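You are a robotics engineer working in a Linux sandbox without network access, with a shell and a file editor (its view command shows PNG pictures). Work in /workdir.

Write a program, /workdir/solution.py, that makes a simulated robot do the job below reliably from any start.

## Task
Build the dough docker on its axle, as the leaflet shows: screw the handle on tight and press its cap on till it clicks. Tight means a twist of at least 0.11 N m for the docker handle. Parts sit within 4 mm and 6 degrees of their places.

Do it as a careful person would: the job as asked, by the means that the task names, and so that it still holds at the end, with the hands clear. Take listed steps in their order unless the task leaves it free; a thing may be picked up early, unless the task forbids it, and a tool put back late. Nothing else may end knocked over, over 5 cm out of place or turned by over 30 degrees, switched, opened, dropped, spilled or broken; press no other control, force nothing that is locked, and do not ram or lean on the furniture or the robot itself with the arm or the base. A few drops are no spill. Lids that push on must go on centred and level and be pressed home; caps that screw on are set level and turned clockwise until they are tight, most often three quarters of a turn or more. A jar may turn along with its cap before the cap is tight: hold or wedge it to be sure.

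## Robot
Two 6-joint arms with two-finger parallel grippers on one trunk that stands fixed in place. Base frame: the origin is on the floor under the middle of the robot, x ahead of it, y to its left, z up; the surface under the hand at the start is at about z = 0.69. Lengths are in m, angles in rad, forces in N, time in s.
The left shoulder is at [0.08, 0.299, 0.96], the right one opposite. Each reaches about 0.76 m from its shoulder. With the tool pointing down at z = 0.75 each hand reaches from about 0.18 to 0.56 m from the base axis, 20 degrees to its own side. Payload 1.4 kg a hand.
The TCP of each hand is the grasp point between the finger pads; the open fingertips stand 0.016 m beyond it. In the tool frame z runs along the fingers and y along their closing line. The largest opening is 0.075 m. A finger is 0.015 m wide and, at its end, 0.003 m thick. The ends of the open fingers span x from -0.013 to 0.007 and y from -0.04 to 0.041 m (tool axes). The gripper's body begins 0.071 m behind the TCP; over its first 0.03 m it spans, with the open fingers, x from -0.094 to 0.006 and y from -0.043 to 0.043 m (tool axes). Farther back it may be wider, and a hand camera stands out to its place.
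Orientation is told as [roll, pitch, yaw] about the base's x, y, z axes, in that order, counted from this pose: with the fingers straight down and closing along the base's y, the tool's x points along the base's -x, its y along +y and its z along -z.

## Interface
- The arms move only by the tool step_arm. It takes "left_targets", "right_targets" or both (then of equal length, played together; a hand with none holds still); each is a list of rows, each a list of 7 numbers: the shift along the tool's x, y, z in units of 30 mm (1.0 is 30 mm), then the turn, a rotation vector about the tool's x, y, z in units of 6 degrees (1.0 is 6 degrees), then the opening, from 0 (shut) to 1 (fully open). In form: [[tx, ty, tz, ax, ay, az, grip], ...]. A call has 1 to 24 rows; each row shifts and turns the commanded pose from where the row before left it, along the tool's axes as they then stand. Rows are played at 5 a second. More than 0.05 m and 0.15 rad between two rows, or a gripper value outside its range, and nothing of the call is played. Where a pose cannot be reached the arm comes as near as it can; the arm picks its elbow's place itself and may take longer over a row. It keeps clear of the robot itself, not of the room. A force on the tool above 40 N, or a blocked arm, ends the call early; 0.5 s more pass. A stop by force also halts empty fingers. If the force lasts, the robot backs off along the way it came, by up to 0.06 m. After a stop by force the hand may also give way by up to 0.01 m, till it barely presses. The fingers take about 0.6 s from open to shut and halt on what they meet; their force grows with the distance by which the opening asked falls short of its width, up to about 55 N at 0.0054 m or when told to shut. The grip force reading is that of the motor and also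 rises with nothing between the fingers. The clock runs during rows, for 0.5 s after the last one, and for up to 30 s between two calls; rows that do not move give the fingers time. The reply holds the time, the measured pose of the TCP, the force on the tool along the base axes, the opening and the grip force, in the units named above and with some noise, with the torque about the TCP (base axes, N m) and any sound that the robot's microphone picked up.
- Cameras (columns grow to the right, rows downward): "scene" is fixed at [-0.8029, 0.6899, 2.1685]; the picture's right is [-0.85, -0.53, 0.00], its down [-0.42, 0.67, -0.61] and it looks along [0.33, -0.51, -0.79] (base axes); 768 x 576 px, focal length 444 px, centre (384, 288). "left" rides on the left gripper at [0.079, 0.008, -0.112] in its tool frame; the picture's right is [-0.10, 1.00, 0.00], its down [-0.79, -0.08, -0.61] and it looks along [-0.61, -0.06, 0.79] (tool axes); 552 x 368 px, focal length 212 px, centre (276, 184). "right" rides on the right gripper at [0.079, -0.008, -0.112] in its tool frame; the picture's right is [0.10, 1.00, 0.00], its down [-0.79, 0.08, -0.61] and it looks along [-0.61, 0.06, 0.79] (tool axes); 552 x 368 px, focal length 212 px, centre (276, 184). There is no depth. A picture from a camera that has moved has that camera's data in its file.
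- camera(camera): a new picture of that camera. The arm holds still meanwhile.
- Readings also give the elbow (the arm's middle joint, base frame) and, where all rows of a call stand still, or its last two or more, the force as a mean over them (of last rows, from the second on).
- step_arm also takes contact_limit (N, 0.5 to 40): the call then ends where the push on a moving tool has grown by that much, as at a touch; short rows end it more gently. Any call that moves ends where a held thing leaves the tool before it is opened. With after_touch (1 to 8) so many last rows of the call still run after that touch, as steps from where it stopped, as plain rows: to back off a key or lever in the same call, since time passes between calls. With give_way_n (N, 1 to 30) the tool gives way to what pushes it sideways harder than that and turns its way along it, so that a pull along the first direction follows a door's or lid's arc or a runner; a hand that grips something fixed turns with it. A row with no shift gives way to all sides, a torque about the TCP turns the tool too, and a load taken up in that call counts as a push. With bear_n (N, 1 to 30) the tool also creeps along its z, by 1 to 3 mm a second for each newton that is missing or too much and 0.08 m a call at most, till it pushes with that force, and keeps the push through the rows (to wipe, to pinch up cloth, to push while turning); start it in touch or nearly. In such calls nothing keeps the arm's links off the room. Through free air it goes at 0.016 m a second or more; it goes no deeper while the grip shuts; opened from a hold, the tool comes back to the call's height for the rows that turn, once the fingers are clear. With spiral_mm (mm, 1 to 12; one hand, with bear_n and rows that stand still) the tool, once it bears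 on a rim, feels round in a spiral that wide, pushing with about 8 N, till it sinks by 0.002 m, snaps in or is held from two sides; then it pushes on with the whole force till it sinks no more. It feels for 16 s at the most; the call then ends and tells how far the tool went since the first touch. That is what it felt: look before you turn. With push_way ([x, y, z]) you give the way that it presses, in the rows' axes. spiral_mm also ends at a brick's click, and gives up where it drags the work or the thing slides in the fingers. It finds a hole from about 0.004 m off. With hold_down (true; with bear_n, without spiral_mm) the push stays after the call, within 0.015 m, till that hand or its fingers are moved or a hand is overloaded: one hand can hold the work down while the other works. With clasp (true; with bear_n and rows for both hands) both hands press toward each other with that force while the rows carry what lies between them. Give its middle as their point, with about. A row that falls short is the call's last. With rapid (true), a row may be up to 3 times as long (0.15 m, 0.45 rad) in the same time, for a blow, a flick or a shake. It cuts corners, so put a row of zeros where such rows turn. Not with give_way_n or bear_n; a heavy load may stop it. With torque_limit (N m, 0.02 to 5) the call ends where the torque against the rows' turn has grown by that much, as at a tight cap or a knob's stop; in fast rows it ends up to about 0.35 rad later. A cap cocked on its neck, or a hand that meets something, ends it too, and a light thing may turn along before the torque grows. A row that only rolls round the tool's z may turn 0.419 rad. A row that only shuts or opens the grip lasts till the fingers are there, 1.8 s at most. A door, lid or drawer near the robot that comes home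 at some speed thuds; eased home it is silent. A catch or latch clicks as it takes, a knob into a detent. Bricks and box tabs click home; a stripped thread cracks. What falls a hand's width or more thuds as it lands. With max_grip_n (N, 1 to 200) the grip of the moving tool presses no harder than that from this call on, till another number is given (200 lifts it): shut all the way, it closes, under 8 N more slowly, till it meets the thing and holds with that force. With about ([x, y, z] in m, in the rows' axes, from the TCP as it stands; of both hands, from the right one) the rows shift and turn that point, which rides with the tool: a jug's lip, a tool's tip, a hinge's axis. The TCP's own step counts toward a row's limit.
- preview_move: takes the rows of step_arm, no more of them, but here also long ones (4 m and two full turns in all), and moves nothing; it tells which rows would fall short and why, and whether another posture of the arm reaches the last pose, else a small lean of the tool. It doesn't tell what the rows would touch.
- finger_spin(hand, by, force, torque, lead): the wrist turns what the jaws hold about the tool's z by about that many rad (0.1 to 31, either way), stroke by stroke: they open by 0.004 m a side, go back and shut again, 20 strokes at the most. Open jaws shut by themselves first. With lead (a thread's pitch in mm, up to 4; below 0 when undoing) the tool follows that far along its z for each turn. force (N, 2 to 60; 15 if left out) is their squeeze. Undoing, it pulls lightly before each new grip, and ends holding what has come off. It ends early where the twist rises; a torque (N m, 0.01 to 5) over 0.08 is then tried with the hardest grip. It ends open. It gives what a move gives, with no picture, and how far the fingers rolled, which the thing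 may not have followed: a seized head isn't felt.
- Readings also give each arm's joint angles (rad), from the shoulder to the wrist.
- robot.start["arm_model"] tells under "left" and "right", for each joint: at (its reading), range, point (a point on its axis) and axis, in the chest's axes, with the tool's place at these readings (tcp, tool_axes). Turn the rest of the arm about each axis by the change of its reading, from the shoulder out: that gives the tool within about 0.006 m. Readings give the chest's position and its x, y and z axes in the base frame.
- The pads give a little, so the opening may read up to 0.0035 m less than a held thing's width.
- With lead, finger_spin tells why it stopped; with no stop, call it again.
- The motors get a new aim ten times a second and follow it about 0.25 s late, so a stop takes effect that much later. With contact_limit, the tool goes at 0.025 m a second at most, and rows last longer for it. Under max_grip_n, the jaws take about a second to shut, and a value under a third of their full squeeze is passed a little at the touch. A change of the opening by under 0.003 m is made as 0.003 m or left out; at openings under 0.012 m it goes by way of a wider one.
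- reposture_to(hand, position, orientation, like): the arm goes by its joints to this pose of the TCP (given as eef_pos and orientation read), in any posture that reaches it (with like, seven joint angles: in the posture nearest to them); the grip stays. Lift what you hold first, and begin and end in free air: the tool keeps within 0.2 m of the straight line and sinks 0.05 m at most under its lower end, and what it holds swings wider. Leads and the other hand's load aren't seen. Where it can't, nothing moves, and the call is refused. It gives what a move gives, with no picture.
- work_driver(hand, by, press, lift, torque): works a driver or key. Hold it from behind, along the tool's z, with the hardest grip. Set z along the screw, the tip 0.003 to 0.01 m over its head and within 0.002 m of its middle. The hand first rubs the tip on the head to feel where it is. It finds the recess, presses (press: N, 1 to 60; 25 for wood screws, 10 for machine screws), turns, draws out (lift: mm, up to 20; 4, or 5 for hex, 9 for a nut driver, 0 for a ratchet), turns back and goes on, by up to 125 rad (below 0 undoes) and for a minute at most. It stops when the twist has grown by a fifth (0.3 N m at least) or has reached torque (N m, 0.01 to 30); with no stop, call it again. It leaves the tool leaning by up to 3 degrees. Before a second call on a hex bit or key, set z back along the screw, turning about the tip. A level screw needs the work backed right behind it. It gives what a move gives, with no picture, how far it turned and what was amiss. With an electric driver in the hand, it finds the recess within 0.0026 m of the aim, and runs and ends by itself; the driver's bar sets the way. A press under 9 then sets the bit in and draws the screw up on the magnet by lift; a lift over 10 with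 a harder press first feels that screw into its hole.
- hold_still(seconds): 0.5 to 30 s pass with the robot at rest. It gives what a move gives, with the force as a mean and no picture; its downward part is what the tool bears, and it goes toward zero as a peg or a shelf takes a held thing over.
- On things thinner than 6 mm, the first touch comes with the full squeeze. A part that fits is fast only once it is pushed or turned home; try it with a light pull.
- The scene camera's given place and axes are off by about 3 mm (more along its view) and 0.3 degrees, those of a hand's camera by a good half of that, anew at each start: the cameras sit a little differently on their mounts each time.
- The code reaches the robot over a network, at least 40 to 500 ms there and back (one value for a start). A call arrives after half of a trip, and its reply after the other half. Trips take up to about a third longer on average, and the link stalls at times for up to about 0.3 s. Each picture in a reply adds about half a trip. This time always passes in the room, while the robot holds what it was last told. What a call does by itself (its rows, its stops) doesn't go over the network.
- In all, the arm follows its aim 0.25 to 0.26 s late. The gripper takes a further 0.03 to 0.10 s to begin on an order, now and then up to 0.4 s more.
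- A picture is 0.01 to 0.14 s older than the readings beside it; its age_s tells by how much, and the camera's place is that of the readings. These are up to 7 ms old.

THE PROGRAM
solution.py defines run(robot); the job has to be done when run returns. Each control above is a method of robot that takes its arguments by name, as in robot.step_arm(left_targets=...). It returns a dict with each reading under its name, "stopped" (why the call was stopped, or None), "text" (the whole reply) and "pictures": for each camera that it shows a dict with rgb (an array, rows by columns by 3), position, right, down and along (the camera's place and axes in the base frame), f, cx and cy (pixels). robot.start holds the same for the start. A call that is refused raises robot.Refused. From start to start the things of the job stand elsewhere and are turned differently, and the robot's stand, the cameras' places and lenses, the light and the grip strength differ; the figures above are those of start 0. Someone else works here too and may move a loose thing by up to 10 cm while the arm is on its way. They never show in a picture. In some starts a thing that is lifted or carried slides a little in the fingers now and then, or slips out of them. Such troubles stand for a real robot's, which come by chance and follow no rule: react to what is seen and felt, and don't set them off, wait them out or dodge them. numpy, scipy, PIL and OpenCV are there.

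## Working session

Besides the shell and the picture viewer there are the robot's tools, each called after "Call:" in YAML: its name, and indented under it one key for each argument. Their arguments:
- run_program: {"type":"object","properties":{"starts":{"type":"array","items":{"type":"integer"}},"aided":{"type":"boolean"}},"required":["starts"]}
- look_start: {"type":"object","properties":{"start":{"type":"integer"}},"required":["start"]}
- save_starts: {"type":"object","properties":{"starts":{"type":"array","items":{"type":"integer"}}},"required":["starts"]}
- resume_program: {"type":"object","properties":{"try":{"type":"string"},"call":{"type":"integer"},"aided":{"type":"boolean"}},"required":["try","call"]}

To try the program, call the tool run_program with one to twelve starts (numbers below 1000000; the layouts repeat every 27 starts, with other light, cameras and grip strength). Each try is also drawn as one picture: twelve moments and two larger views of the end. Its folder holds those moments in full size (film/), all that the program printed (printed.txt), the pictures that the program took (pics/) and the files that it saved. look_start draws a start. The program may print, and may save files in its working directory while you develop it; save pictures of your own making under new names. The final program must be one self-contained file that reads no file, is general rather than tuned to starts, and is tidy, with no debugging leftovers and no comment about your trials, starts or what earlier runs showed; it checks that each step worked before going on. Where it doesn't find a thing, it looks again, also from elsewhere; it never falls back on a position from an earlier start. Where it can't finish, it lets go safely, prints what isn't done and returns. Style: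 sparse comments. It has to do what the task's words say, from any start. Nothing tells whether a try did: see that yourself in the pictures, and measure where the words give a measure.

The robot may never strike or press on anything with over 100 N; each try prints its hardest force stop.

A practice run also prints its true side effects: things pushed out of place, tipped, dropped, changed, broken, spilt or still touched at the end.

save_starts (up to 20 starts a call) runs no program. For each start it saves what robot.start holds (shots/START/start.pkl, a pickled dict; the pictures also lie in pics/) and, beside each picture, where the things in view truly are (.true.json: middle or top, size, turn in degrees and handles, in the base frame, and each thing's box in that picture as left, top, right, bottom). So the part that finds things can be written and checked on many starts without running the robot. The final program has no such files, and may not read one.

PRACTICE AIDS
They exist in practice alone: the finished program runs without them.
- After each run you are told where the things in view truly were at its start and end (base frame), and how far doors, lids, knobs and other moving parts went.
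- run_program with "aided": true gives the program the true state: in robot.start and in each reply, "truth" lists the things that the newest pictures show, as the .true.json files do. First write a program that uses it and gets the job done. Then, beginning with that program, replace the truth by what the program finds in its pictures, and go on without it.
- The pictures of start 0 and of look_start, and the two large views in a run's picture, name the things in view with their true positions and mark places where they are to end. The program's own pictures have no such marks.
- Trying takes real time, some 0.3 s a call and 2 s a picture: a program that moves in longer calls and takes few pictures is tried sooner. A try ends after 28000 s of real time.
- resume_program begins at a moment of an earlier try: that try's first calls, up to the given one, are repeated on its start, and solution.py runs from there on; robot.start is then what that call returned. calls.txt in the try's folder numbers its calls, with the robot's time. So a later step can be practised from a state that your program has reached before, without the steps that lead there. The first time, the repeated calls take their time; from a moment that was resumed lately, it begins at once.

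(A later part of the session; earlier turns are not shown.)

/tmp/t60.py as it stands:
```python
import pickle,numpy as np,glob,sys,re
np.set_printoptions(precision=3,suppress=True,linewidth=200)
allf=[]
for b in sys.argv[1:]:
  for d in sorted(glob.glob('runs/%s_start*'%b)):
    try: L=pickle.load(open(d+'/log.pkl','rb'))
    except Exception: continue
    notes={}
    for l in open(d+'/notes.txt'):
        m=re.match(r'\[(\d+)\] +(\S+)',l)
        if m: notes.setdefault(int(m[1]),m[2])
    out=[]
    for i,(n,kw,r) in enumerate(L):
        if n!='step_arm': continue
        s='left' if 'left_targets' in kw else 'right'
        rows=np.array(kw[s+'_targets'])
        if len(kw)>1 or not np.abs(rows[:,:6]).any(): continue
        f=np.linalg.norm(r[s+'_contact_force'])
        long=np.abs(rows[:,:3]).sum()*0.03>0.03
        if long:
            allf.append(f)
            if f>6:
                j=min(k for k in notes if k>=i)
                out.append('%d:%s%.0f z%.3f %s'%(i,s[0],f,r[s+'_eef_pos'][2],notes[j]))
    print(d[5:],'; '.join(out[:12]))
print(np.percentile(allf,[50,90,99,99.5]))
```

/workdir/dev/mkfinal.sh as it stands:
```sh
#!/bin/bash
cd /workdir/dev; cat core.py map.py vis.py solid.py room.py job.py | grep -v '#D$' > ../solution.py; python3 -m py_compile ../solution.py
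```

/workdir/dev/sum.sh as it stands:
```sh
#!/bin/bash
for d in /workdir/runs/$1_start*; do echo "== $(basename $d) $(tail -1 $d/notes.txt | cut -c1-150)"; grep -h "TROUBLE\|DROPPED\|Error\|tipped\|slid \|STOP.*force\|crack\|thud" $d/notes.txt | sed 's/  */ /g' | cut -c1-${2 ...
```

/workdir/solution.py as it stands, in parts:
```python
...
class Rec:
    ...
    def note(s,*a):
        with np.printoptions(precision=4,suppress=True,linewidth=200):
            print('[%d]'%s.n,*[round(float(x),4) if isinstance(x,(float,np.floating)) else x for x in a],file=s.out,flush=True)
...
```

```bash
cd /workdir; dev/sum.sh 044 170 14; python3 /tmp/t60.py 044
```

```text
== 044_start221 [788] END []
[167] TROUBLE the wheel is not where it was
[748] slid TRUE cap d=[14.1 2.8 0. ] yaw 27.0 tilt 0
== 044_start226 [950] END []
[66] tipped 0.5919 [0.6602 0.3003 0.6993] TRUE wheel d=[-3.8 -0.7 -1.7] yaw 109.0 tilt 21
[694] slid TRUE wheel d=[-34.4 -1.6 1.4] yaw 108.0 tilt 0
== 044_start228 [808] END []
[427] slid TRUE wheel d=[129. -0.7 0.5] yaw -29.0 tilt 0
[442] slid TRUE wheel d=[17.6 11.3 0.5] yaw -12.0 tilt 0
[530] slid TRUE wheel d=[22.1 16.1 0.5] yaw -52.0 tilt 0
== 044_start233 [927] END []
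[59] slid TRUE ring d=[ 6.4 4. -0. ] yaw -23.0 tilt 0
[117] TROUBLE the wheel slipped out of the fingers
[452] TROUBLE the spacer is not where it was
== 044_start235 [873] END []
[203] TROUBLE the spacer is not where it was
[532] slid TRUE wheel d=[17.9 -3.7 0.5] yaw -158.0 tilt 0
[592] TROUBLE no clear way
== 044_start236 [829] END []
[458] slid TRUE wheel d=[ 5.1 -4.1 0.5] yaw -7.0 tilt 0
[552] slid TRUE wheel d=[ 7.4 -10.5 0.5] yaw -92.0 tilt 0
== 044_start239 [989] END []
[51] STOP step_arm stopped in row 1 (left hand): the force on the tool passed its limit at 40 N (the readings are from after the stop); the commanded pose is now the meas
[274] TROUBLE the spacer is not where it was
[656] TROUBLE the wheel slipped out of the fingers
[741] TROUBLE the handle is not where it was
[912] TROUBLE the cap is not where it was
== 044_start240 [775] END []
044_start221 341:l6 z0.727 land; 352:l6 z0.727 land; 422:l6 z0.727 land
044_start226 
044_start228 492:l6 z0.718 land
044_start233 245:r7 z0.723 land
044_start235 
044_start236 419:l6 z0.726 land
044_start239 
044_start240 371:l6 z0.723 land
[1.749 3.182 4.498 4.985]
```

```bash
cd /workdir; grep -n "^\[\(3[0-9]\|4[0-9]\|5[0-9]\|6[0-9]\)\]" runs/044_start239/notes.txt | grep -v " mark " | cut -c1-330 | head -70; python3 /tmp/t74.py 044_start239 left 40 56; cat /tmp/t74.py
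```

```text
26:[30] look right 8 8 0.0794
27:[33] look right 8 8 0.1272
28:[35] look right 5 5 0.0532
29:[37] look right 2 2 0.2373
30:[39] look right 1 1 0.0944
31:[40] locate block [0.453 0.135 0.747] 0.1937 [(0.3, -0.0, 0.003), (0.41, 0.0, 0.002), (0.3, -0.001, 0.004), (0.3, -0.001, 0.003), (0.27, -0.001, 0.004), (0.26, -0.001, 0.004), (0.31, -0.001, 0.003), (0.28, -0.001, 0.002), (0.26, 0.0, 0.001), (0.28, 0.0, 0.002)]
32:[40] locate tip [0.4558 0.1382 0.919 ] 1.0 [(0.35, 0.004, -0.001), (0.34, 0.002, 0.0), (0.34, -0.012, 0.011), (0.37, 0.003, -0.001), (0.36, -0.0, -0.007), (0.4, 0.001, -0.0), (0.41, 0.001, 0.002), (0.38, 0.003, 0.003)]
33:[40] locate handle [ 0.525 -0.186  0.737] 0.1172 [(0.47, -0.001, -0.001), (0.41, 0.003, -0.004), (0.39, -0.002, -0.002), (0.41, -0.002, -0.002), (0.44, -0.002, -0.002), (0.38, -0.001, -0.002), (0.54, -0.003, -0.003), (0.44, 0.001, -0.002), (0.43, -0.001, -0.003)]
53:[40] plan cap [0.5221 0.0848 0.708 ] 0.0136 ('right', 1.494, 0.7)
54:[40] CLEARED
55:[40] plan flange [0.3492 0.1739 0.7065] 0.022 ('left', -0.4114, 0.38)
56:[43]    solid block 0.4785 [0.8 0.6]
57:[43]    target 0.5427 (np.True_, array([1.8472, 2.5299]))
58:[43] look left 5 5 1.6853
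59:[49] land slant 0.74 drift -0.04 (-0.3 -16.3 24.0) (-0.4 -1.0 13.4) 15.3/5,0/0.6/[-4.4] 10.4/5,0/1.4/[-4.2] 7.5/11,0/5.0/[-2.3] 7.3/20,0/7.2/[-0.2]
60:[49] landed [-1.1449 -0.8889  0.8072] tip 0.5 [-1.4 -0.2  7.2] TRUE flange d=[-4.7 -0.9  0.5] yaw -90.0 tilt 0
61:[50]    target 0.5889 (np.True_, array([-0.36  , -2.4089]))
62:[50] look left 2 1 1.0244
63:[50] touch 1.2431
64:[50] seen [ 1.0556 -0.6322  0.3202] 0.1002
65:[51] STOP step_arm stopped in row 1 (left hand): the force on the tool passed its limit at 40 N (the readings are from after the stop); the commanded pose is now the measured one
66:[51] TEXT step_arm stopped in row 1 (left hand): the force on the tool passed its limit at 40 N (the readings are from after the stop); the commanded pose is now the measured one
67:[51] shut 0.0372 [ 1.6687 -0.5754  0.4537] [-0.7 -0.7  3. ]
68:[53]    held 0.6415 [ 2.7942 -0.9266  0.    ] 0.0 0.2618 w 0.0372 TRUE flange d=[-4.6 -1.8  0.7] yaw -96.0 tilt 1
69:[53]    middle left -0.4633
70:[53]    solid block 0.6008 [-0.4  1.8]
71:[53] look left 3 3 1.298
72:[56]    held 0.76 [-0.0791  0.1206 -0.    ] 0.0 0.2618 w 0.0372 TRUE flange d=[-4.1 -2.6 -1. ] yaw -119.0 tilt 0
73:[56]    middle left -0.6346
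74:[56]    solid tip 0.2551 [0.2 0.7]
75:[56]    solid block 0.4222 [0. 1.]
76:[56] look left 7 7 0.408
77:[58]    held 0.7648 [-0.0475 -0.2143 -0.    ] 0.0 0.2618 w 0.0372 TRUE flange d=[-3.5 -2.6 -0.2] yaw -119.0 tilt 1
78:[58]    middle left -0.8274
79:[58]    solid block 0.4314 [0.8 1. ]
80:[58] look left 6 6 0.134
81:[61] hover (0, 0.011) [0.4559 0.1371 0.919 ] TRUE flange d=[ -11.1   -8.9 -120. ] yaw -119.0 tilt 0
82:[63] gauge (-2.0 2.0 8.6) (-0.8 -1.1 5.8) (-0.9 -0.2 6.6) (-0.7 -0.2 6.5) 9.2/7,0/-0.1/[-0.7] 8.3/20,0/4.0/[-0.2]
83:[63] gauged -0.7099
84:[66]    held 0.7701 [-0.1376 -0.044   0.    ] 0.0 0.2618 w 0.0372 TRUE flange d=[-3.7 -2.1  1.8] yaw -118.0 tilt 1
85:[66]    middle left -0.9459
86:[66]    solid tip 0.3128 [-0.1 -1.1]
87:[66]    solid block 0.4292 [0.5 1.8]
88:[66] look left 7 7 0.4876
89:[68]    held 0.7645 [ 0.0673  0.0995 -0.    ] 0.0 0.2618 w 0.0372 TRUE flange d=[-3.8 -2.5  1.1] yaw -118.0 tilt 0
90:[68]    middle left -0.9553
91:[68]    solid block 0.4283 [0.4 1.9]
92:[68] look left 6 6 0.5562
40 1 grip 0.000 {} pos [0.2998, 0.4326, 1.0468] ori [0.005, -0.398, 0.499] F [1.1, 0.6, 0.2] T [-0.03, 0.03, 0.01] w 0.0749
41 24 grip 0.687 {} pos [0.3469, 0.1776, 0.775] ori [-0.031, -0.363, -0.344] F [0.8, 0.3, 0.5] T [0.02, 0.03, -0.03] w 0.052
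42 4 grip 0.687 {} pos [0.3492, 0.1763, 0.7755] ori [-0.032, -0.373, -0.344] F [0.3, 0.0, 1.3] T [0.05, 0.02, 0.01] w 0.052
43 camera
44 12 grip 0.687 {} pos [0.3509, 0.1739, 0.7401] ori [-0.025, -0.375, -0.342] F [0.5, -0.6, 1.1] T [0.0, 0.01, -0.01] w 0.052
45 18 grip 0.687 {} pos [0.3578, 0.1708, 0.7301] ori [-0.025, -0.361, -0.344] F [-1.8, -0.1, 0.8] T [-0.02, 0.05, -0.03] w 0.052
46 6 grip 0.687 {} pos [0.3538, 0.1725, 0.725] ori [-0.024, -0.344, -0.344] F [0.1, 0.3, 0.6] T [0.03, 0.03, -0.02] w 0.052
47 4 grip 0.687 {} pos [0.35, 0.1739, 0.7202] ori [-0.022, -0.327, -0.346] F [0.0, 1.0, 1.4] T [0.01, -0.01, -0.01] w 0.052
48 4 grip 0.687 {} pos [0.348, 0.1745, 0.7174] ori [-0.021, -0.318, -0.346] F [-1.9, 0.8, 5.0] T [0.06, -0.06, 0.0] w 0.052
49 4 grip 0.687 {} pos [0.3479, 0.1745, 0.7173] ori [-0.021, -0.316, -0.346] F [-1.4, -0.2, 7.2] T [0.14, -0.03, 0.03] w 0.052
50 camera
51 2 grip 0.000 {'max_grip_n': 35} pos [0.349, 0.1752, 0.7174] ori [-0.017, -0.32, -0.345] F [-0.7, -0.7, 3.0] T [0.0, -0.08, 0.02] w 0.0372
52 12 grip 0.000 {} pos [0.3469, 0.1776, 0.7709] ori [-0.019, -0.309, -0.343] F [-0.9, -0.7, -1.7] T [-0.01, -0.02, 0.02] w 0.0372
53 camera
54 24 grip 0.000 {} pos [0.3603, 0.1522, 0.9698] ori [-0.019, -0.312, -0.466] F [-1.7, 0.3, -1.0] T [-0.02, -0.03, 0.04] w 0.0372
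55 13 grip 0.000 {} pos [0.4531, 0.143, 0.9658] ori [-0.028, -0.324, -0.737] F [-2.9, 0.8, -1.4] T [-0.02, -0.03, -0.01] w 0.0372
56 camera
import pickle,sys,numpy as np,glob
L=pickle.load(open(glob.glob('runs/'+sys.argv[1])[0]+'/log.pkl','rb')); side=sys.argv[2]
for i in range(int(sys.argv[3]),int(sys.argv[4])+1):
    n,kw,r=L[i]
    if n=='camera': print(i,'camera'); continue
    rows=np.array(kw.get(side+'_targets',[[0]*7]))
    print(i,len(rows),'grip %.3f'%rows[-1,6],{k:v for k,v in kw.items() if 'targets' not in k},'pos',r[side+'_eef_pos'],'ori',r[side+'_orientation'],'F',r[side+'_contact_force'],'T',r[side+'_ft_torque'],'w',r[side+'_width'])
```

```bash
cd /workdir; dev/mkfinal.sh; python3 /tmp/lint.py; cp solution.py dev/final_v10.py; cp dev/job.py dev/job_v10.py; diff dev/final_v9.py solution.py; grep -c "truth\|#D\|note(" solution.py
```

```text
unused def run
337a338,340
>             if step[1] and abs(J[2, 2] * step[2]) > 0.008:
>                 # Either joint may stick, so the hand is not lowered on the strength of an unchecked lift.
>                 step *= [0, 1, 0] if low > 0 else [1, 0, 1]
799c802
<         dark = top < 0.6 or top < 0.9 and (side < 0.6 or expected)
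---
>         dark = top < 0.6 or sum([top < 0.9, side < 0.6, expected]) >= 2
1283c1286
<         if find.misfit > 0.93:
---
>         if find.misfit > 0.93 or held.kind != 'handle' and abs((find.p - p) @ R[:, 1]) > 0.0045:
1751a1755
>         arm.follow([arm.q], rest=1, pressing=True)
0
```

Call:
run_program:
  starts: [2007,2008,2009,2010,2011,2012,2013,2014]

```text
start 2007: the program ran to its end; ended at 1708 s after 808 calls; force stops 0; side effects: none; picture: runs/045_start2007/film.png
truly, at the start (base frame, m): end flange middle [0.304, 0.175, 0.706], turned -90.0 degrees; pin wheel middle [0.552, 0.224, 0.706], turned -109.0 degrees; spacer ring middle [0.519, 0.03, 0.706], turned -56.0 degrees; pin wheel middle [0.592, 0.435, 0.706], turned 177.0 degrees; spacer ring middle [0.509, -0.04, 0.706], turned -22.0 degrees; pin wheel middle [0.548, 0.533, 0.706], turned -32.0 degrees; spacer ring middle [0.524, -0.11, 0.706], turned 12.0 degrees; pin wheel middle [0.339, 0.259, 0.706], turned -1.0 degrees; spacer ring middle [0.489, 0.09, 0.706], turned -138.0 degrees; pin wheel middle [0.436, 0.344, 0.706], turned -114.0 degrees; spacer ring middle [0.429, -0.05, 0.706], turned 80.0 degrees; pin wheel middle [0.554, 0.303, 0.706], turned 86.0 degrees; spacer ring middle [0.444, -0.12, 0.706], turned 114.0 degrees; pin wheel middle [0.295, 0.337, 0.706], turned 158.0 degrees; end flange middle [0.304, 0.095, 0.706], turned 148.0 degrees; docker handle middle [0.484, -0.185, 0.737], turned -90.0 degrees
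truly, at the end (base frame, m): end flange middle [0.409, 0.139, 0.779], turned -83.0 degrees; pin wheel middle [0.409, 0.14, 0.805], turned -149.0 degrees; pin wheel middle [0.409, 0.139, 0.856], turned 117.0 degrees; pin wheel middle [0.409, 0.139, 0.872], turned -93.0 degrees; pin wheel middle [0.409, 0.139, 0.788], turned -47.0 degrees; pin wheel middle [0.409, 0.14, 0.822], turned -176.0 degrees; pin wheel middle [0.409, 0.14, 0.839], turned 31.0 degrees; pin wheel middle [0.409, 0.139, 0.889], turned 87.0 degrees; end flange middle [0.409, 0.139, 0.898], turned 136.0 degrees; docker handle middle [0.409, 0.14, 0.942], turned 22.0 degrees; handle cap middle [0.409, 0.14, 0.975], turned 145.0 degrees; floured tray middle [0.512, -0.535, 0.707], turned -89.0 degrees; docker axle middle [0.409, 0.14, 0.81], turned -90.0 degrees
The docker is built.

start 2008: the program ran to its end; ended at 2407 s after 972 calls; force stops 0; side effects: none; picture: runs/045_start2008/film.png
truly, at the start (base frame, m): end flange middle [0.354, 0.025, 0.706], turned -90.0 degrees; pin wheel middle [0.395, 0.134, 0.706], turned -137.0 degrees; spacer ring middle [0.569, -0.12, 0.706], turned -56.0 degrees; pin wheel middle [0.664, 0.301, 0.701], turned 109.0 degrees; spacer ring middle [0.559, -0.19, 0.706], turned -22.0 degrees; pin wheel middle [0.542, 0.321, 0.706], turned -93.0 degrees; spacer ring middle [0.574, -0.26, 0.706], turned 12.0 degrees; pin wheel middle [0.436, 0.334, 0.706], turned 173.0 degrees; spacer ring middle [0.489, -0.082, 0.706], turned -74.0 degrees; pin wheel middle [0.441, 0.228, 0.706], turned 19.0 degrees; spacer ring middle [0.479, -0.2, 0.706], turned 80.0 degrees; pin wheel middle [0.286, 0.144, 0.706], turned 148.0 degrees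; spacer ring middle [0.494, -0.27, 0.706], turned 114.0 degrees; pin wheel middle [0.566, 0.239, 0.706], turned 166.0 degrees; end flange middle [0.354, -0.055, 0.706], turned 148.0 degrees; docker handle middle [0.534, -0.335, 0.737], turned -90.0 degrees
truly, at the end (base frame, m): pin wheel middle [0.459, -0.01, 0.788], turned -153.0 degrees; pin wheel middle [0.458, -0.01, 0.889], turned 62.0 degrees; pin wheel middle [0.458, -0.009, 0.856], turned -151.0 degrees; pin wheel middle [0.458, -0.01, 0.872], turned 120.0 degrees; pin wheel middle [0.459, -0.01, 0.822], turned 0.0 degrees; pin wheel middle [0.459, -0.01, 0.805], turned 178.0 degrees; pin wheel middle [0.459, -0.01, 0.839], turned 119.0 degrees; end flange middle [0.458, -0.01, 0.898], turned 154.0 degrees; docker handle middle [0.459, -0.01, 0.942], turned 7.0 degrees; handle cap middle [0.459, -0.01, 0.975], turned 102.0 degrees
The docker is built.

start 2009: the program ran to its end; ended at 1583 s after 784 calls; force stops 0; side effects: none; picture: runs/045_start2009/film.png
truly, at the start (base frame, m): end flange middle [0.304, 0.175, 0.706], turned -90.0 degrees; pin wheel middle [0.573, 0.215, 0.706], turned -91.0 degrees; spacer ring middle [0.519, 0.03, 0.706], turned -56.0 degrees; pin wheel middle [0.593, 0.503, 0.706], turned -37.0 degrees; spacer ring middle [0.509, -0.04, 0.706], turned -22.0 degrees; pin wheel middle [0.496, 0.515, 0.706], turned -29.0 degrees; spacer ring middle [0.524, -0.11, 0.706], turned 12.0 degrees; pin wheel middle [0.383, 0.461, 0.706], turned 172.0 degrees; spacer ring middle [0.429, 0.001, 0.706], turned -174.0 degrees; pin wheel middle [0.455, 0.36, 0.706], turned -114.0 degrees; spacer ring middle [0.429, -0.05, 0.706], turned 80.0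 degrees; pin wheel middle [0.312, 0.349, 0.706], turned -97.0 degrees; spacer ring middle [0.444, -0.12, 0.706], turned 114.0 degrees; pin wheel middle [0.446, 0.214, 0.706], turned -138.0 degrees; end flange middle [0.304, 0.095, 0.706], turned 148.0 degrees; docker handle middle [0.484, -0.185, 0.737], turned -90.0 degrees
truly, at the end (base frame, m): end flange middle [0.408, 0.14, 0.779], turned -88.0 degrees; pin wheel middle [0.408, 0.14, 0.805], turned -125.0 degrees; pin wheel middle [0.409, 0.14, 0.872], turned -92.0 degrees; pin wheel middle [0.409, 0.14, 0.856], turned -93.0 degrees; pin wheel middle [0.409, 0.14, 0.839], turned 89.0 degrees; pin wheel middle [0.409, 0.14, 0.822], turned -180.0 degrees; pin wheel middle [0.409, 0.14, 0.889], turned -62.0 degrees; pin wheel middle [0.409, 0.14, 0.788], turned -97.0 degrees; end flange middle [0.409, 0.14, 0.898], turned 142.0 degrees; docker handle middle [0.409, 0.14, 0.942], turned 20.0 degrees; handle cap middle [0.409, 0.14, 0.975], turned 17.0 degrees; docker axle middle [0.409, 0.14, 0.81], turned -90.0 degrees; floured tray middle [0.516, -0.521, 0.707], turned -89.0 degrees
The docker is built.

start 2010: the program ran to its end; ended at 2082 s after 841 calls; force stops 0; side effects: none; picture: runs/045_start2010/film.png
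truly, at the start (base frame, m): end flange middle [0.254, 0.225, 0.706], turned -90.0 degrees; pin wheel middle [0.481, 0.341, 0.706], turned -160.0 degrees; spacer ring middle [0.469, 0.08, 0.706], turned -56.0 degrees; pin wheel middle [0.246, 0.465, 0.706], turned -57.0 degrees; spacer ring middle [0.459, 0.01, 0.706], turned -22.0 degrees; pin wheel middle [0.513, 0.531, 0.706], turned 25.0 degrees; spacer ring middle [0.474, -0.06, 0.706], turned 12.0 degrees; pin wheel middle [0.523, 0.443, 0.706], turned 174.0 degrees; spacer ring middle [0.397, 0.068, 0.706], turned -27.0 degrees; pin wheel middle [0.349, 0.428, 0.706], turned -21.0 degrees; spacer ring middle [0.379, 0.0, 0.706], turned 80.0 degrees; pin wheel middle [0.339, 0.547, 0.706], turned 73.0 degrees; spacer ring middle [0.394, -0.07, 0.706], turned 114.0 degrees; pin wheel middle [0.2, 0.344, 0.706], turned -20.0 degrees; end flange middle [0.254, 0.145, 0.706], turned 148.0 degrees; docker handle middle [0.434, -0.135, 0.737], turned -90.0 degrees
truly, at the end (base frame, m): end flange middle [0.359, 0.19, 0.898], turned -115.0 degrees; pin wheel middle [0.359, 0.19, 0.788], turned 153.0 degrees; pin wheel middle [0.359, 0.19, 0.889], turned -179.0 degrees; pin wheel middle [0.359, 0.19, 0.856], turned -61.0 degrees; pin wheel middle [0.359, 0.19, 0.822], turned 120.0 degrees; pin wheel middle [0.359, 0.19, 0.805], turned -97.0 degrees; pin wheel middle [0.359, 0.19, 0.839], turned 3.0 degrees; pin wheel middle [0.359, 0.19, 0.872], turned 31.0 degrees; end flange middle [0.359, 0.19, 0.779], turned 171.0 degrees; docker handle middle [0.359, 0.19, 0.942], turned 27.0 degrees; handle cap middle [0.359, 0.19, 0.975], turned 89.0 degrees; floured tray middle [0.449, -0.464, 0.707], turned -90.0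 degrees; docker axle middle [0.359, 0.19, 0.81], turned -90.0 degrees; long wooden board middle [0.359, 0.19, 0.718], turned -90.0 degrees
The docker is built.

start 2011: the program ran to its end; ended at 2018 s after 908 calls; force stops 0; side effects: none; picture: runs/045_start2011/film.png
truly, at the start (base frame, m): end flange middle [0.404, 0.125, 0.706], turned -90.0 degrees; pin wheel middle [0.532, 0.206, 0.706], turned 124.0 degrees; spacer ring middle [0.619, -0.02, 0.706], turned -56.0 degrees; pin wheel middle [0.624, 0.473, 0.706], turned 89.0 degrees; pin wheel middle [0.429, 0.209, 0.706], turned 79.0 degrees; pin wheel middle [0.34, 0.202, 0.706], turned -85.0 degrees; spacer ring middle [0.488, 0.006, 0.706], turned 31.0 degrees; pin wheel middle [0.528, 0.327, 0.706], turned 63.0 degrees; spacer ring middle [0.529, -0.1, 0.706], turned 80.0 degrees; pin wheel middle [0.506, 0.458, 0.706], turned -22.0 degrees; spacer ring middle [0.544, -0.17, 0.706], turned 114.0 degrees; pin wheel middle [0.432, 0.341, 0.706], turned -31.0 degrees; end flange middle [0.404, 0.045, 0.706], turned 148.0 degrees; docker handle middle [0.584, -0.235, 0.737], turned -90.0 degrees; handle cap middle [0.493, -0.041, 0.708], turned -8.0 degrees; docker axle middle [0.509, 0.09, 0.81], turned -90.0 degrees
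truly, at the end (base frame, m): pin wheel middle [0.509, 0.091, 0.788], turned 81.0 degrees; pin wheel middle [0.509, 0.09, 0.889], turned 50.0 degrees; pin wheel middle [0.509, 0.09, 0.805], turned 67.0 degrees; pin wheel middle [0.509, 0.09, 0.822], turned -122.0 degrees; pin wheel middle [0.509, 0.09, 0.839], turned 27.0 degrees; pin wheel middle [0.509, 0.09, 0.872], turned -91.0 degrees; pin wheel middle [0.509, 0.09, 0.856], turned -91.0 degrees; end flange middle [0.509, 0.091, 0.898], turned 135.0 degrees; docker handle middle [0.509, 0.09, 0.942], turned 20.0 degrees; handle cap middle [0.509, 0.09, 0.975], turned -14.0 degrees
truly, parts that move: biscuit box inner wall turns from 90 (shut) to 0 (open) degrees: -0 at the start, -0 to -0 on the way, -0 at the end
The docker is built.

start 2012: the program ran to its end; ended at 1895 s after 1023 calls; force stops 0; side effects: none; picture: runs/045_start2012/film.png
truly, at the start (base frame, m): end flange middle [0.354, 0.075, 0.706], turned -90.0 degrees; pin wheel middle [0.592, 0.155, 0.706], turned 102.0 degrees; spacer ring middle [0.569, -0.07, 0.706], turned -56.0 degrees; pin wheel middle [0.363, 0.262, 0.706], turned 12.0 degrees; spacer ring middle [0.559, -0.14, 0.706], turned -22.0 degrees; pin wheel middle [0.536, 0.375, 0.706], turned 44.0 degrees; spacer ring middle [0.574, -0.21, 0.706], turned 12.0 degrees; pin wheel middle [0.446, 0.17, 0.706], turned 104.0 degrees; spacer ring middle [0.469, -0.097, 0.706], turned 41.0 degrees; pin wheel middle [0.484, 0.265, 0.706], turned 63.0 degrees; spacer ring middle [0.479, -0.15, 0.706], turned 80.0 degrees; pin wheel middle [0.564, 0.243, 0.706], turned -88.0 degrees; spacer ring middle [0.494, -0.22, 0.706], turned 114.0 degrees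; pin wheel middle [0.361, 0.158, 0.706], turned -108.0 degrees; end flange middle [0.354, -0.005, 0.706], turned 148.0 degrees; docker handle middle [0.534, -0.285, 0.737], turned -90.0 degrees
truly, at the end (base frame, m): end flange middle [0.382, 0.026, 0.721], turned -73.0 degrees; pin wheel middle [0.592, 0.155, 0.706], turned 102.0 degrees; spacer ring middle [0.569, -0.07, 0.706], turned -56.0 degrees; pin wheel middle [0.363, 0.262, 0.706], turned 12.0 degrees; spacer ring middle [0.559, -0.14, 0.706], turned -22.0 degrees; pin wheel middle [0.536, 0.375, 0.706], turned 44.0 degrees; spacer ring middle [0.574, -0.21, 0.706], turned 12.0 degrees; pin wheel middle [0.467, 0.179, 0.706], turned 116.0 degrees; spacer ring middle [0.469, -0.097, 0.706], turned 41.0 degrees; pin wheel middle [0.484, 0.265, 0.706], turned 63.0 degrees; spacer ring middle [0.479, -0.15, 0.706], turned 80.0 degrees; pin wheel middle [0.564, 0.243, 0.706], turned -88.0 degrees; spacer ring middle [0.494, -0.22, 0.706], turned 114.0 degrees; pin wheel middle [0.361, 0.158, 0.706], turned -108.0 degrees; end flange middle [0.354, -0.005, 0.706], turned 148.0 degrees; docker handle middle [0.534, -0.285, 0.737], turned -90.0 degrees
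Stopped: the wheel does not go on.
Not done: thread a wheel, thread a spacer, thread a wheel, thread a spacer, thread a wheel, thread a spacer, thread a wheel, thread a spacer, thread a wheel, thread a spacer, thread a wheel, thread a spacer, thread a wheel, thread a flange, set the handle on, tighten it, press the cap on.

start 2013: the program ran to its end; ended at 1814 s after 881 calls; force stops 0; side effects: none; picture: runs/045_start2013/film.png
truly, at the start (base frame, m): end flange middle [0.354, 0.125, 0.706], turned -90.0 degrees; pin wheel middle [0.636, 0.397, 0.706], turned 9.0 degrees; spacer ring middle [0.569, -0.02, 0.706], turned -56.0 degrees; pin wheel middle [0.351, 0.243, 0.706], turned 111.0 degrees; spacer ring middle [0.559, -0.09, 0.706], turned -22.0 degrees; pin wheel middle [0.38, 0.384, 0.706], turned -99.0 degrees; spacer ring middle [0.574, -0.16, 0.706], turned 12.0 degrees; spacer ring middle [0.525, 0.028, 0.706], turned 57.0 degrees; pin wheel middle [0.47, 0.28, 0.706], turned 93.0 degrees; spacer ring middle [0.479, -0.1, 0.706], turned 80.0 degrees; pin wheel middle [0.588, 0.302, 0.706], turned 161.0 degrees; spacer ring middle [0.494, -0.17, 0.706], turned 114.0 degrees; pin wheel middle [0.474, 0.497, 0.706], turned 144.0 degrees; end flange middle [0.354, 0.045, 0.706], turned 148.0 degrees; docker handle middle [0.534, -0.235, 0.737], turned -90.0 degrees; handle cap middle [0.397, -0.064, 0.708], turned -168.0 degrees
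truly, at the end (base frame, m): end flange middle [0.459, 0.089, 0.898], turned -93.0 degrees; pin wheel middle [0.459, 0.09, 0.872], turned -61.0 degrees; pin wheel middle [0.459, 0.089, 0.805], turned 60.0 degrees; pin wheel middle [0.459, 0.09, 0.856], turned -148.0 degrees; pin wheel middle [0.459, 0.089, 0.788], turned 119.0 degrees; pin wheel middle [0.459, 0.089, 0.822], turned 60.0 degrees; pin wheel middle [0.459, 0.089, 0.839], turned 122.0 degrees; pin wheel middle [0.459, 0.089, 0.889], turned 57.0 degrees; end flange middle [0.459, 0.089, 0.779], turned 143.0 degrees; docker handle middle [0.459, 0.09, 0.942], turned 18.0 degrees; handle cap middle [0.459, 0.09, 0.975], turned -164.0 degrees
The docker is built.

start 2014: the program ran to its end; ended at 1866 s after 859 calls; force stops 0; side effects: none; picture: runs/045_start2014/film.png
truly, at the start (base frame, m): end flange middle [0.354, 0.125, 0.706], turned -90.0 degrees; pin wheel middle [0.604, 0.265, 0.706], turned -44.0 degrees; spacer ring middle [0.569, -0.02, 0.706], turned -56.0 degrees; pin wheel middle [0.572, 0.371, 0.706], turned -99.0 degrees; spacer ring middle [0.559, -0.09, 0.706], turned -22.0 degrees; pin wheel middle [0.642, 0.455, 0.706], turned -68.0 degrees; spacer ring middle [0.574, -0.16, 0.706], turned 12.0 degrees; pin wheel middle [0.424, 0.192, 0.706], turned 73.0 degrees; spacer ring middle [0.451, 0.016, 0.706], turned -29.0 degrees; pin wheel middle [0.484, 0.315, 0.706], turned 63.0 degrees; spacer ring middle [0.479, -0.1, 0.706], turned 80.0 degrees; pin wheel middle [0.344, 0.376, 0.706], turned -168.0 degrees; spacer ring middle [0.494, -0.17, 0.706], turned 114.0 degrees; pin wheel middle [0.376, 0.289, 0.706], turned 113.0 degrees; end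 flange middle [0.354, 0.045, 0.706], turned 148.0 degrees; docker handle middle [0.534, -0.235, 0.737], turned -90.0 degrees
truly, at the end (base frame, m): pin wheel middle [0.459, 0.09, 0.822], turned -89.0 degrees; pin wheel middle [0.459, 0.09, 0.839], turned -154.0 degrees; pin wheel middle [0.459, 0.09, 0.889], turned -122.0 degrees; pin wheel middle [0.459, 0.09, 0.788], turned 52.0 degrees; pin wheel middle [0.459, 0.09, 0.872], turned 0.0 degrees; pin wheel middle [0.459, 0.09, 0.856], turned 87.0 degrees; pin wheel middle [0.459, 0.09, 0.805], turned 53.0 degrees; end flange middle [0.459, 0.09, 0.898], turned 143.0 degrees; docker handle middle [0.459, 0.09, 0.942], turned 19.0 degrees; handle cap middle [0.459, 0.09, 0.975], turned -108.0 degrees
The docker is built.
```

View /workdir/runs/045_start2012/film.png

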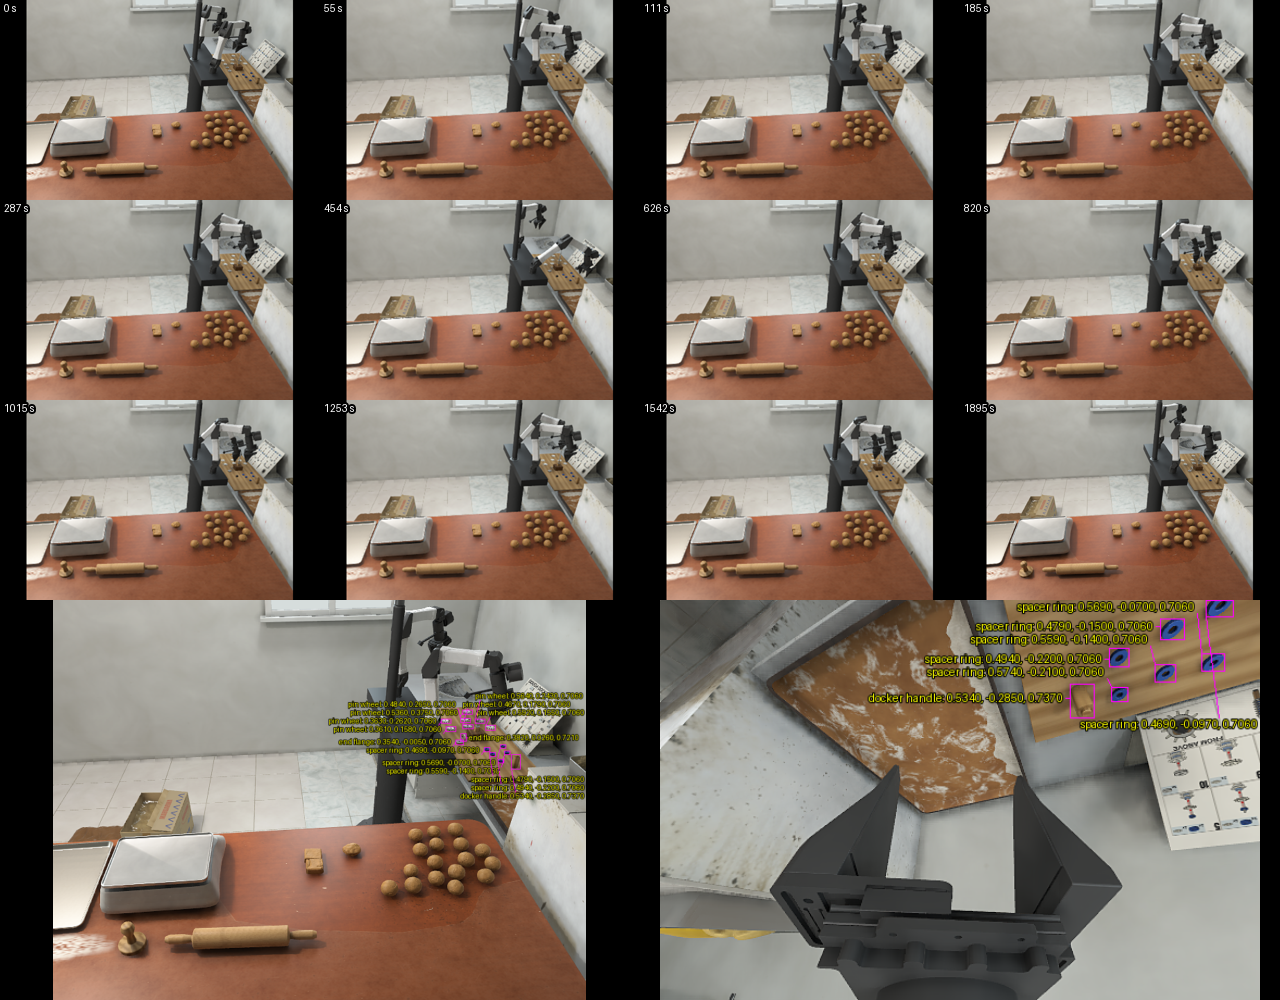

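```bash
cd /workdir; cat /tmp/t70.py; cat /tmp/t71.py; python3 /tmp/t70.py 045_start2012 | head -90; ls runs/045_start2012/pics | wc -l
```

```text
import sys,glob,json,re,numpy as np
run=glob.glob('/workdir/runs/'+sys.argv[1])[0]
calls=[l.split() for l in open(run+'/calls.txt')]
cams=[(int(c[0]),float(c[1])) for c in calls if c[3]=='camera']
fs=sorted(glob.glob(run+'/pics/*.json'),key=lambda f:int(f.split('/')[-1].split('_')[0]))[3:]
print(len(cams),len(fs))
last=0
for f in fs:
    j=json.load(open(f)); n=f.split('/')[-1]
    p=np.array(j['position']); R=np.array([j['right'],j['down'],j['along']]).T
    s=1 if 'left' in n else -1
    E=np.array([[-0.10*s,1,0],[-0.79,-0.08*s,-0.61],[-0.61,-0.06*s,0.79]]).T
    T=R@E.T; tcp=p-T@[0.079,0.008*s,-0.112]
    k=int(n.split('_')[0])
    print(n[:-5],k-last,np.round(tcp,3),'yaw %.2f'%np.arctan2(-T[0,1],T[1,1]),end=' | ' if len(sys.argv)>2 else '\n'); last=k
import sys,glob,cv2,numpy as np
run=glob.glob('/workdir/runs/'+sys.argv[1])[0]; cols=int(sys.argv[3]); sc=float(sys.argv[4]); l,t,r,b=map(int,sys.argv[5].split(',')); ims=[]
ids=[]
for a in sys.argv[6:]:
    if '-' in a: x,y=map(int,a.split('-')); ids+=range(x,y+1)
    else: ids.append(int(a))
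for i in ids:
    for f in glob.glob(run+'/pics/%03d_*.png'%i):
        im=np.ascontiguousarray(cv2.imread(f)[t:b,l:r][::-1,::-1]); im=cv2.resize(im,None,fx=sc,fy=sc,interpolation=cv2.INTER_CUBIC)
        cv2.putText(im,f.split('/')[-1][:-4],(3,14),0,0.5,(0,255,255),1); ims.append(im)
while len(ims)%cols: ims.append(ims[0]*0)
cv2.imwrite(sys.argv[2],np.vstack([np.hstack(ims[i:i+cols]) for i in range(0,len(ims),cols)]))
213 213
010_left 10 [0.26  0.074 0.999] yaw -1.04
013_left 3 [0.339 0.011 0.997] yaw -0.30
017_left 4 [0.37  0.169 0.99 ] yaw -1.00
021_left 4 [0.393 0.144 0.988] yaw -0.05
024_left 3 [0.308 0.224 0.976] yaw -0.59
027_left 3 [0.427 0.343 0.987] yaw 0.50
029_left 2 [0.323 0.403 0.999] yaw 0.36
035_right 6 [ 0.255 -0.075  0.999] yaw 1.05
038_right 3 [ 0.34  -0.     0.999] yaw 0.31
042_right 4 [ 0.369 -0.164  0.995] yaw 1.02
046_right 4 [ 0.39  -0.141  0.993] yaw 0.07
049_right 3 [ 0.305 -0.219  0.981] yaw 0.62
052_right 3 [ 0.422 -0.332  0.992] yaw -0.47
054_right 2 [ 0.318 -0.39   0.999] yaw -0.33
060_left 6 [0.357 0.058 0.775] yaw -0.63
070_left 10 [0.354 0.059 0.723] yaw -0.66
077_left 7 [0.35  0.062 0.723] yaw -0.67
081_left 4 [0.35  0.064 0.776] yaw -0.66
085_left 4 [0.455 0.03  0.964] yaw -0.79
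087_left 2 [0.465 0.036 0.942] yaw -0.80
098_left 11 [0.455 0.035 0.967] yaw -0.79
100_left 2 [0.455 0.033 0.945] yaw -0.79
114_left 14 [0.451 0.033 0.968] yaw -0.79
116_left 2 [0.454 0.031 0.946] yaw -0.79
125_left 9 [0.45  0.035 0.97 ] yaw -0.79
127_left 2 [0.449 0.035 0.948] yaw -0.79
136_left 9 [0.449 0.033 0.97 ] yaw -0.79
138_left 2 [0.448 0.039 0.947] yaw -0.80
146_left 8 [0.449 0.043 0.97 ] yaw -0.79
149_left 3 [0.448 0.041 0.948] yaw -0.79
162_left 13 [0.448 0.04  0.973] yaw -0.79
164_left 2 [0.453 0.037 0.948] yaw -0.79
172_left 8 [0.447 0.042 0.97 ] yaw -0.79
174_left 2 [0.446 0.045 0.947] yaw -0.80
183_left 9 [0.413 0.078 0.894] yaw -0.80
185_left 2 [0.391 0.045 0.919] yaw -0.17
187_left 2 [0.414 0.082 0.921] yaw -0.98
190_left 3 [0.349 0.16  0.828] yaw -0.00
192_left 2 [0.347 0.174 0.83 ] yaw -0.80
197_right 5 [ 0.345 -0.102  0.829] yaw 1.00
199_right 2 [ 0.344 -0.091  0.828] yaw 0.21
205_left 6 [0.56  0.16  0.825] yaw 0.17
207_left 2 [0.565 0.185 0.83 ] yaw -0.64
213_right 6 [ 0.566 -0.114  0.83 ] yaw 0.77
215_right 2 [ 0.557 -0.091  0.828] yaw -0.03
220_left 5 [0.36  0.377 0.832] yaw 0.69
222_left 2 [0.352 0.387 0.83 ] yaw -0.11
225_left 3 [0.569 0.365 0.83 ] yaw 0.57
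228_left 3 [0.56 0.39 0.83] yaw -0.24
232_right 4 [ 0.342 -0.306  0.825] yaw 0.36
234_right 2 [ 0.345 -0.297  0.826] yaw -0.43
238_right 4 [ 0.553 -0.314  0.825] yaw 0.39
240_right 2 [ 0.56  -0.293  0.825] yaw -0.41
245_left 5 [0.446 0.168 0.78 ] yaw -0.52
257_left 12 [0.445 0.162 0.736] yaw -0.53
267_left 10 [0.445 0.165 0.726] yaw -0.52
270_left 3 [0.445 0.165 0.781] yaw -0.52
273_left 3 [0.449 0.043 0.973] yaw -0.78
275_left 2 [0.451 0.041 0.951] yaw -0.79
284_left 9 [0.449 0.041 0.977] yaw -0.79
286_left 2 [0.453 0.038 0.951] yaw -0.80
291_left 5 [0.449 0.041 0.974] yaw -0.80
293_left 2 [0.449 0.042 0.95 ] yaw -0.80
299_left 6 [0.449 0.043 0.972] yaw -0.81
301_left 2 [0.453 0.041 0.951] yaw -0.81
308_left 7 [0.45  0.042 0.974] yaw -0.81
310_left 2 [0.451 0.038 0.952] yaw -0.81
321_left 11 [0.449 0.04  0.972] yaw -0.82
323_left 2 [0.454 0.034 0.95 ] yaw -0.82
332_left 9 [0.449 0.041 0.972] yaw -0.82
334_left 2 [0.448 0.041 0.951] yaw -0.83
349_left 15 [0.474 0.169 0.782] yaw -0.34
356_left 7 [0.465 0.171 0.785] yaw -0.34
358_left 2 [0.465 0.173 0.779] yaw -0.33
368_left 10 [0.467 0.174 0.737] yaw -0.32
374_left 6 [0.465 0.174 0.726] yaw -0.32
377_left 3 [0.464 0.174 0.781] yaw -0.32
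381_left 4 [0.454 0.042 0.974] yaw -0.79
383_left 2 [0.453 0.041 0.953] yaw -0.79
393_left 10 [0.45  0.044 0.97 ] yaw -0.79
395_left 2 [0.455 0.039 0.95 ] yaw -0.79
405_left 10 [0.452 0.041 0.979] yaw -0.80
408_left 3 [0.451 0.041 0.951] yaw -0.79
415_left 7 [0.449 0.041 0.975] yaw -0.80
417_left 2 [0.454 0.042 0.947] yaw -0.81
422_left 5 [0.454 0.042 0.973] yaw -0.81
424_left 2 [0.452 0.039 0.95 ] yaw -0.81
433_left 9 [0.451 0.041 0.975] yaw -0.81
435_left 2 [0.458 0.036 0.95 ] yaw -0.81
432Exception ignored on flushing sys.stdout:
BrokenPipeError: [Errno 32] Broken pipe
```

```bash
cd /workdir; python3 /tmp/t71.py 045_start2012 /tmp/v153.png 4 1.6 150,20,400,220 81 85 87 98 100 116 127 138 149 164 174 183 275 286 301 323; python3 /tmp/t71.py 045_start2012 /tmp/v154.png 3 0.9 0,0,552,368 10-29 183 185
```

```text
(no output)
```

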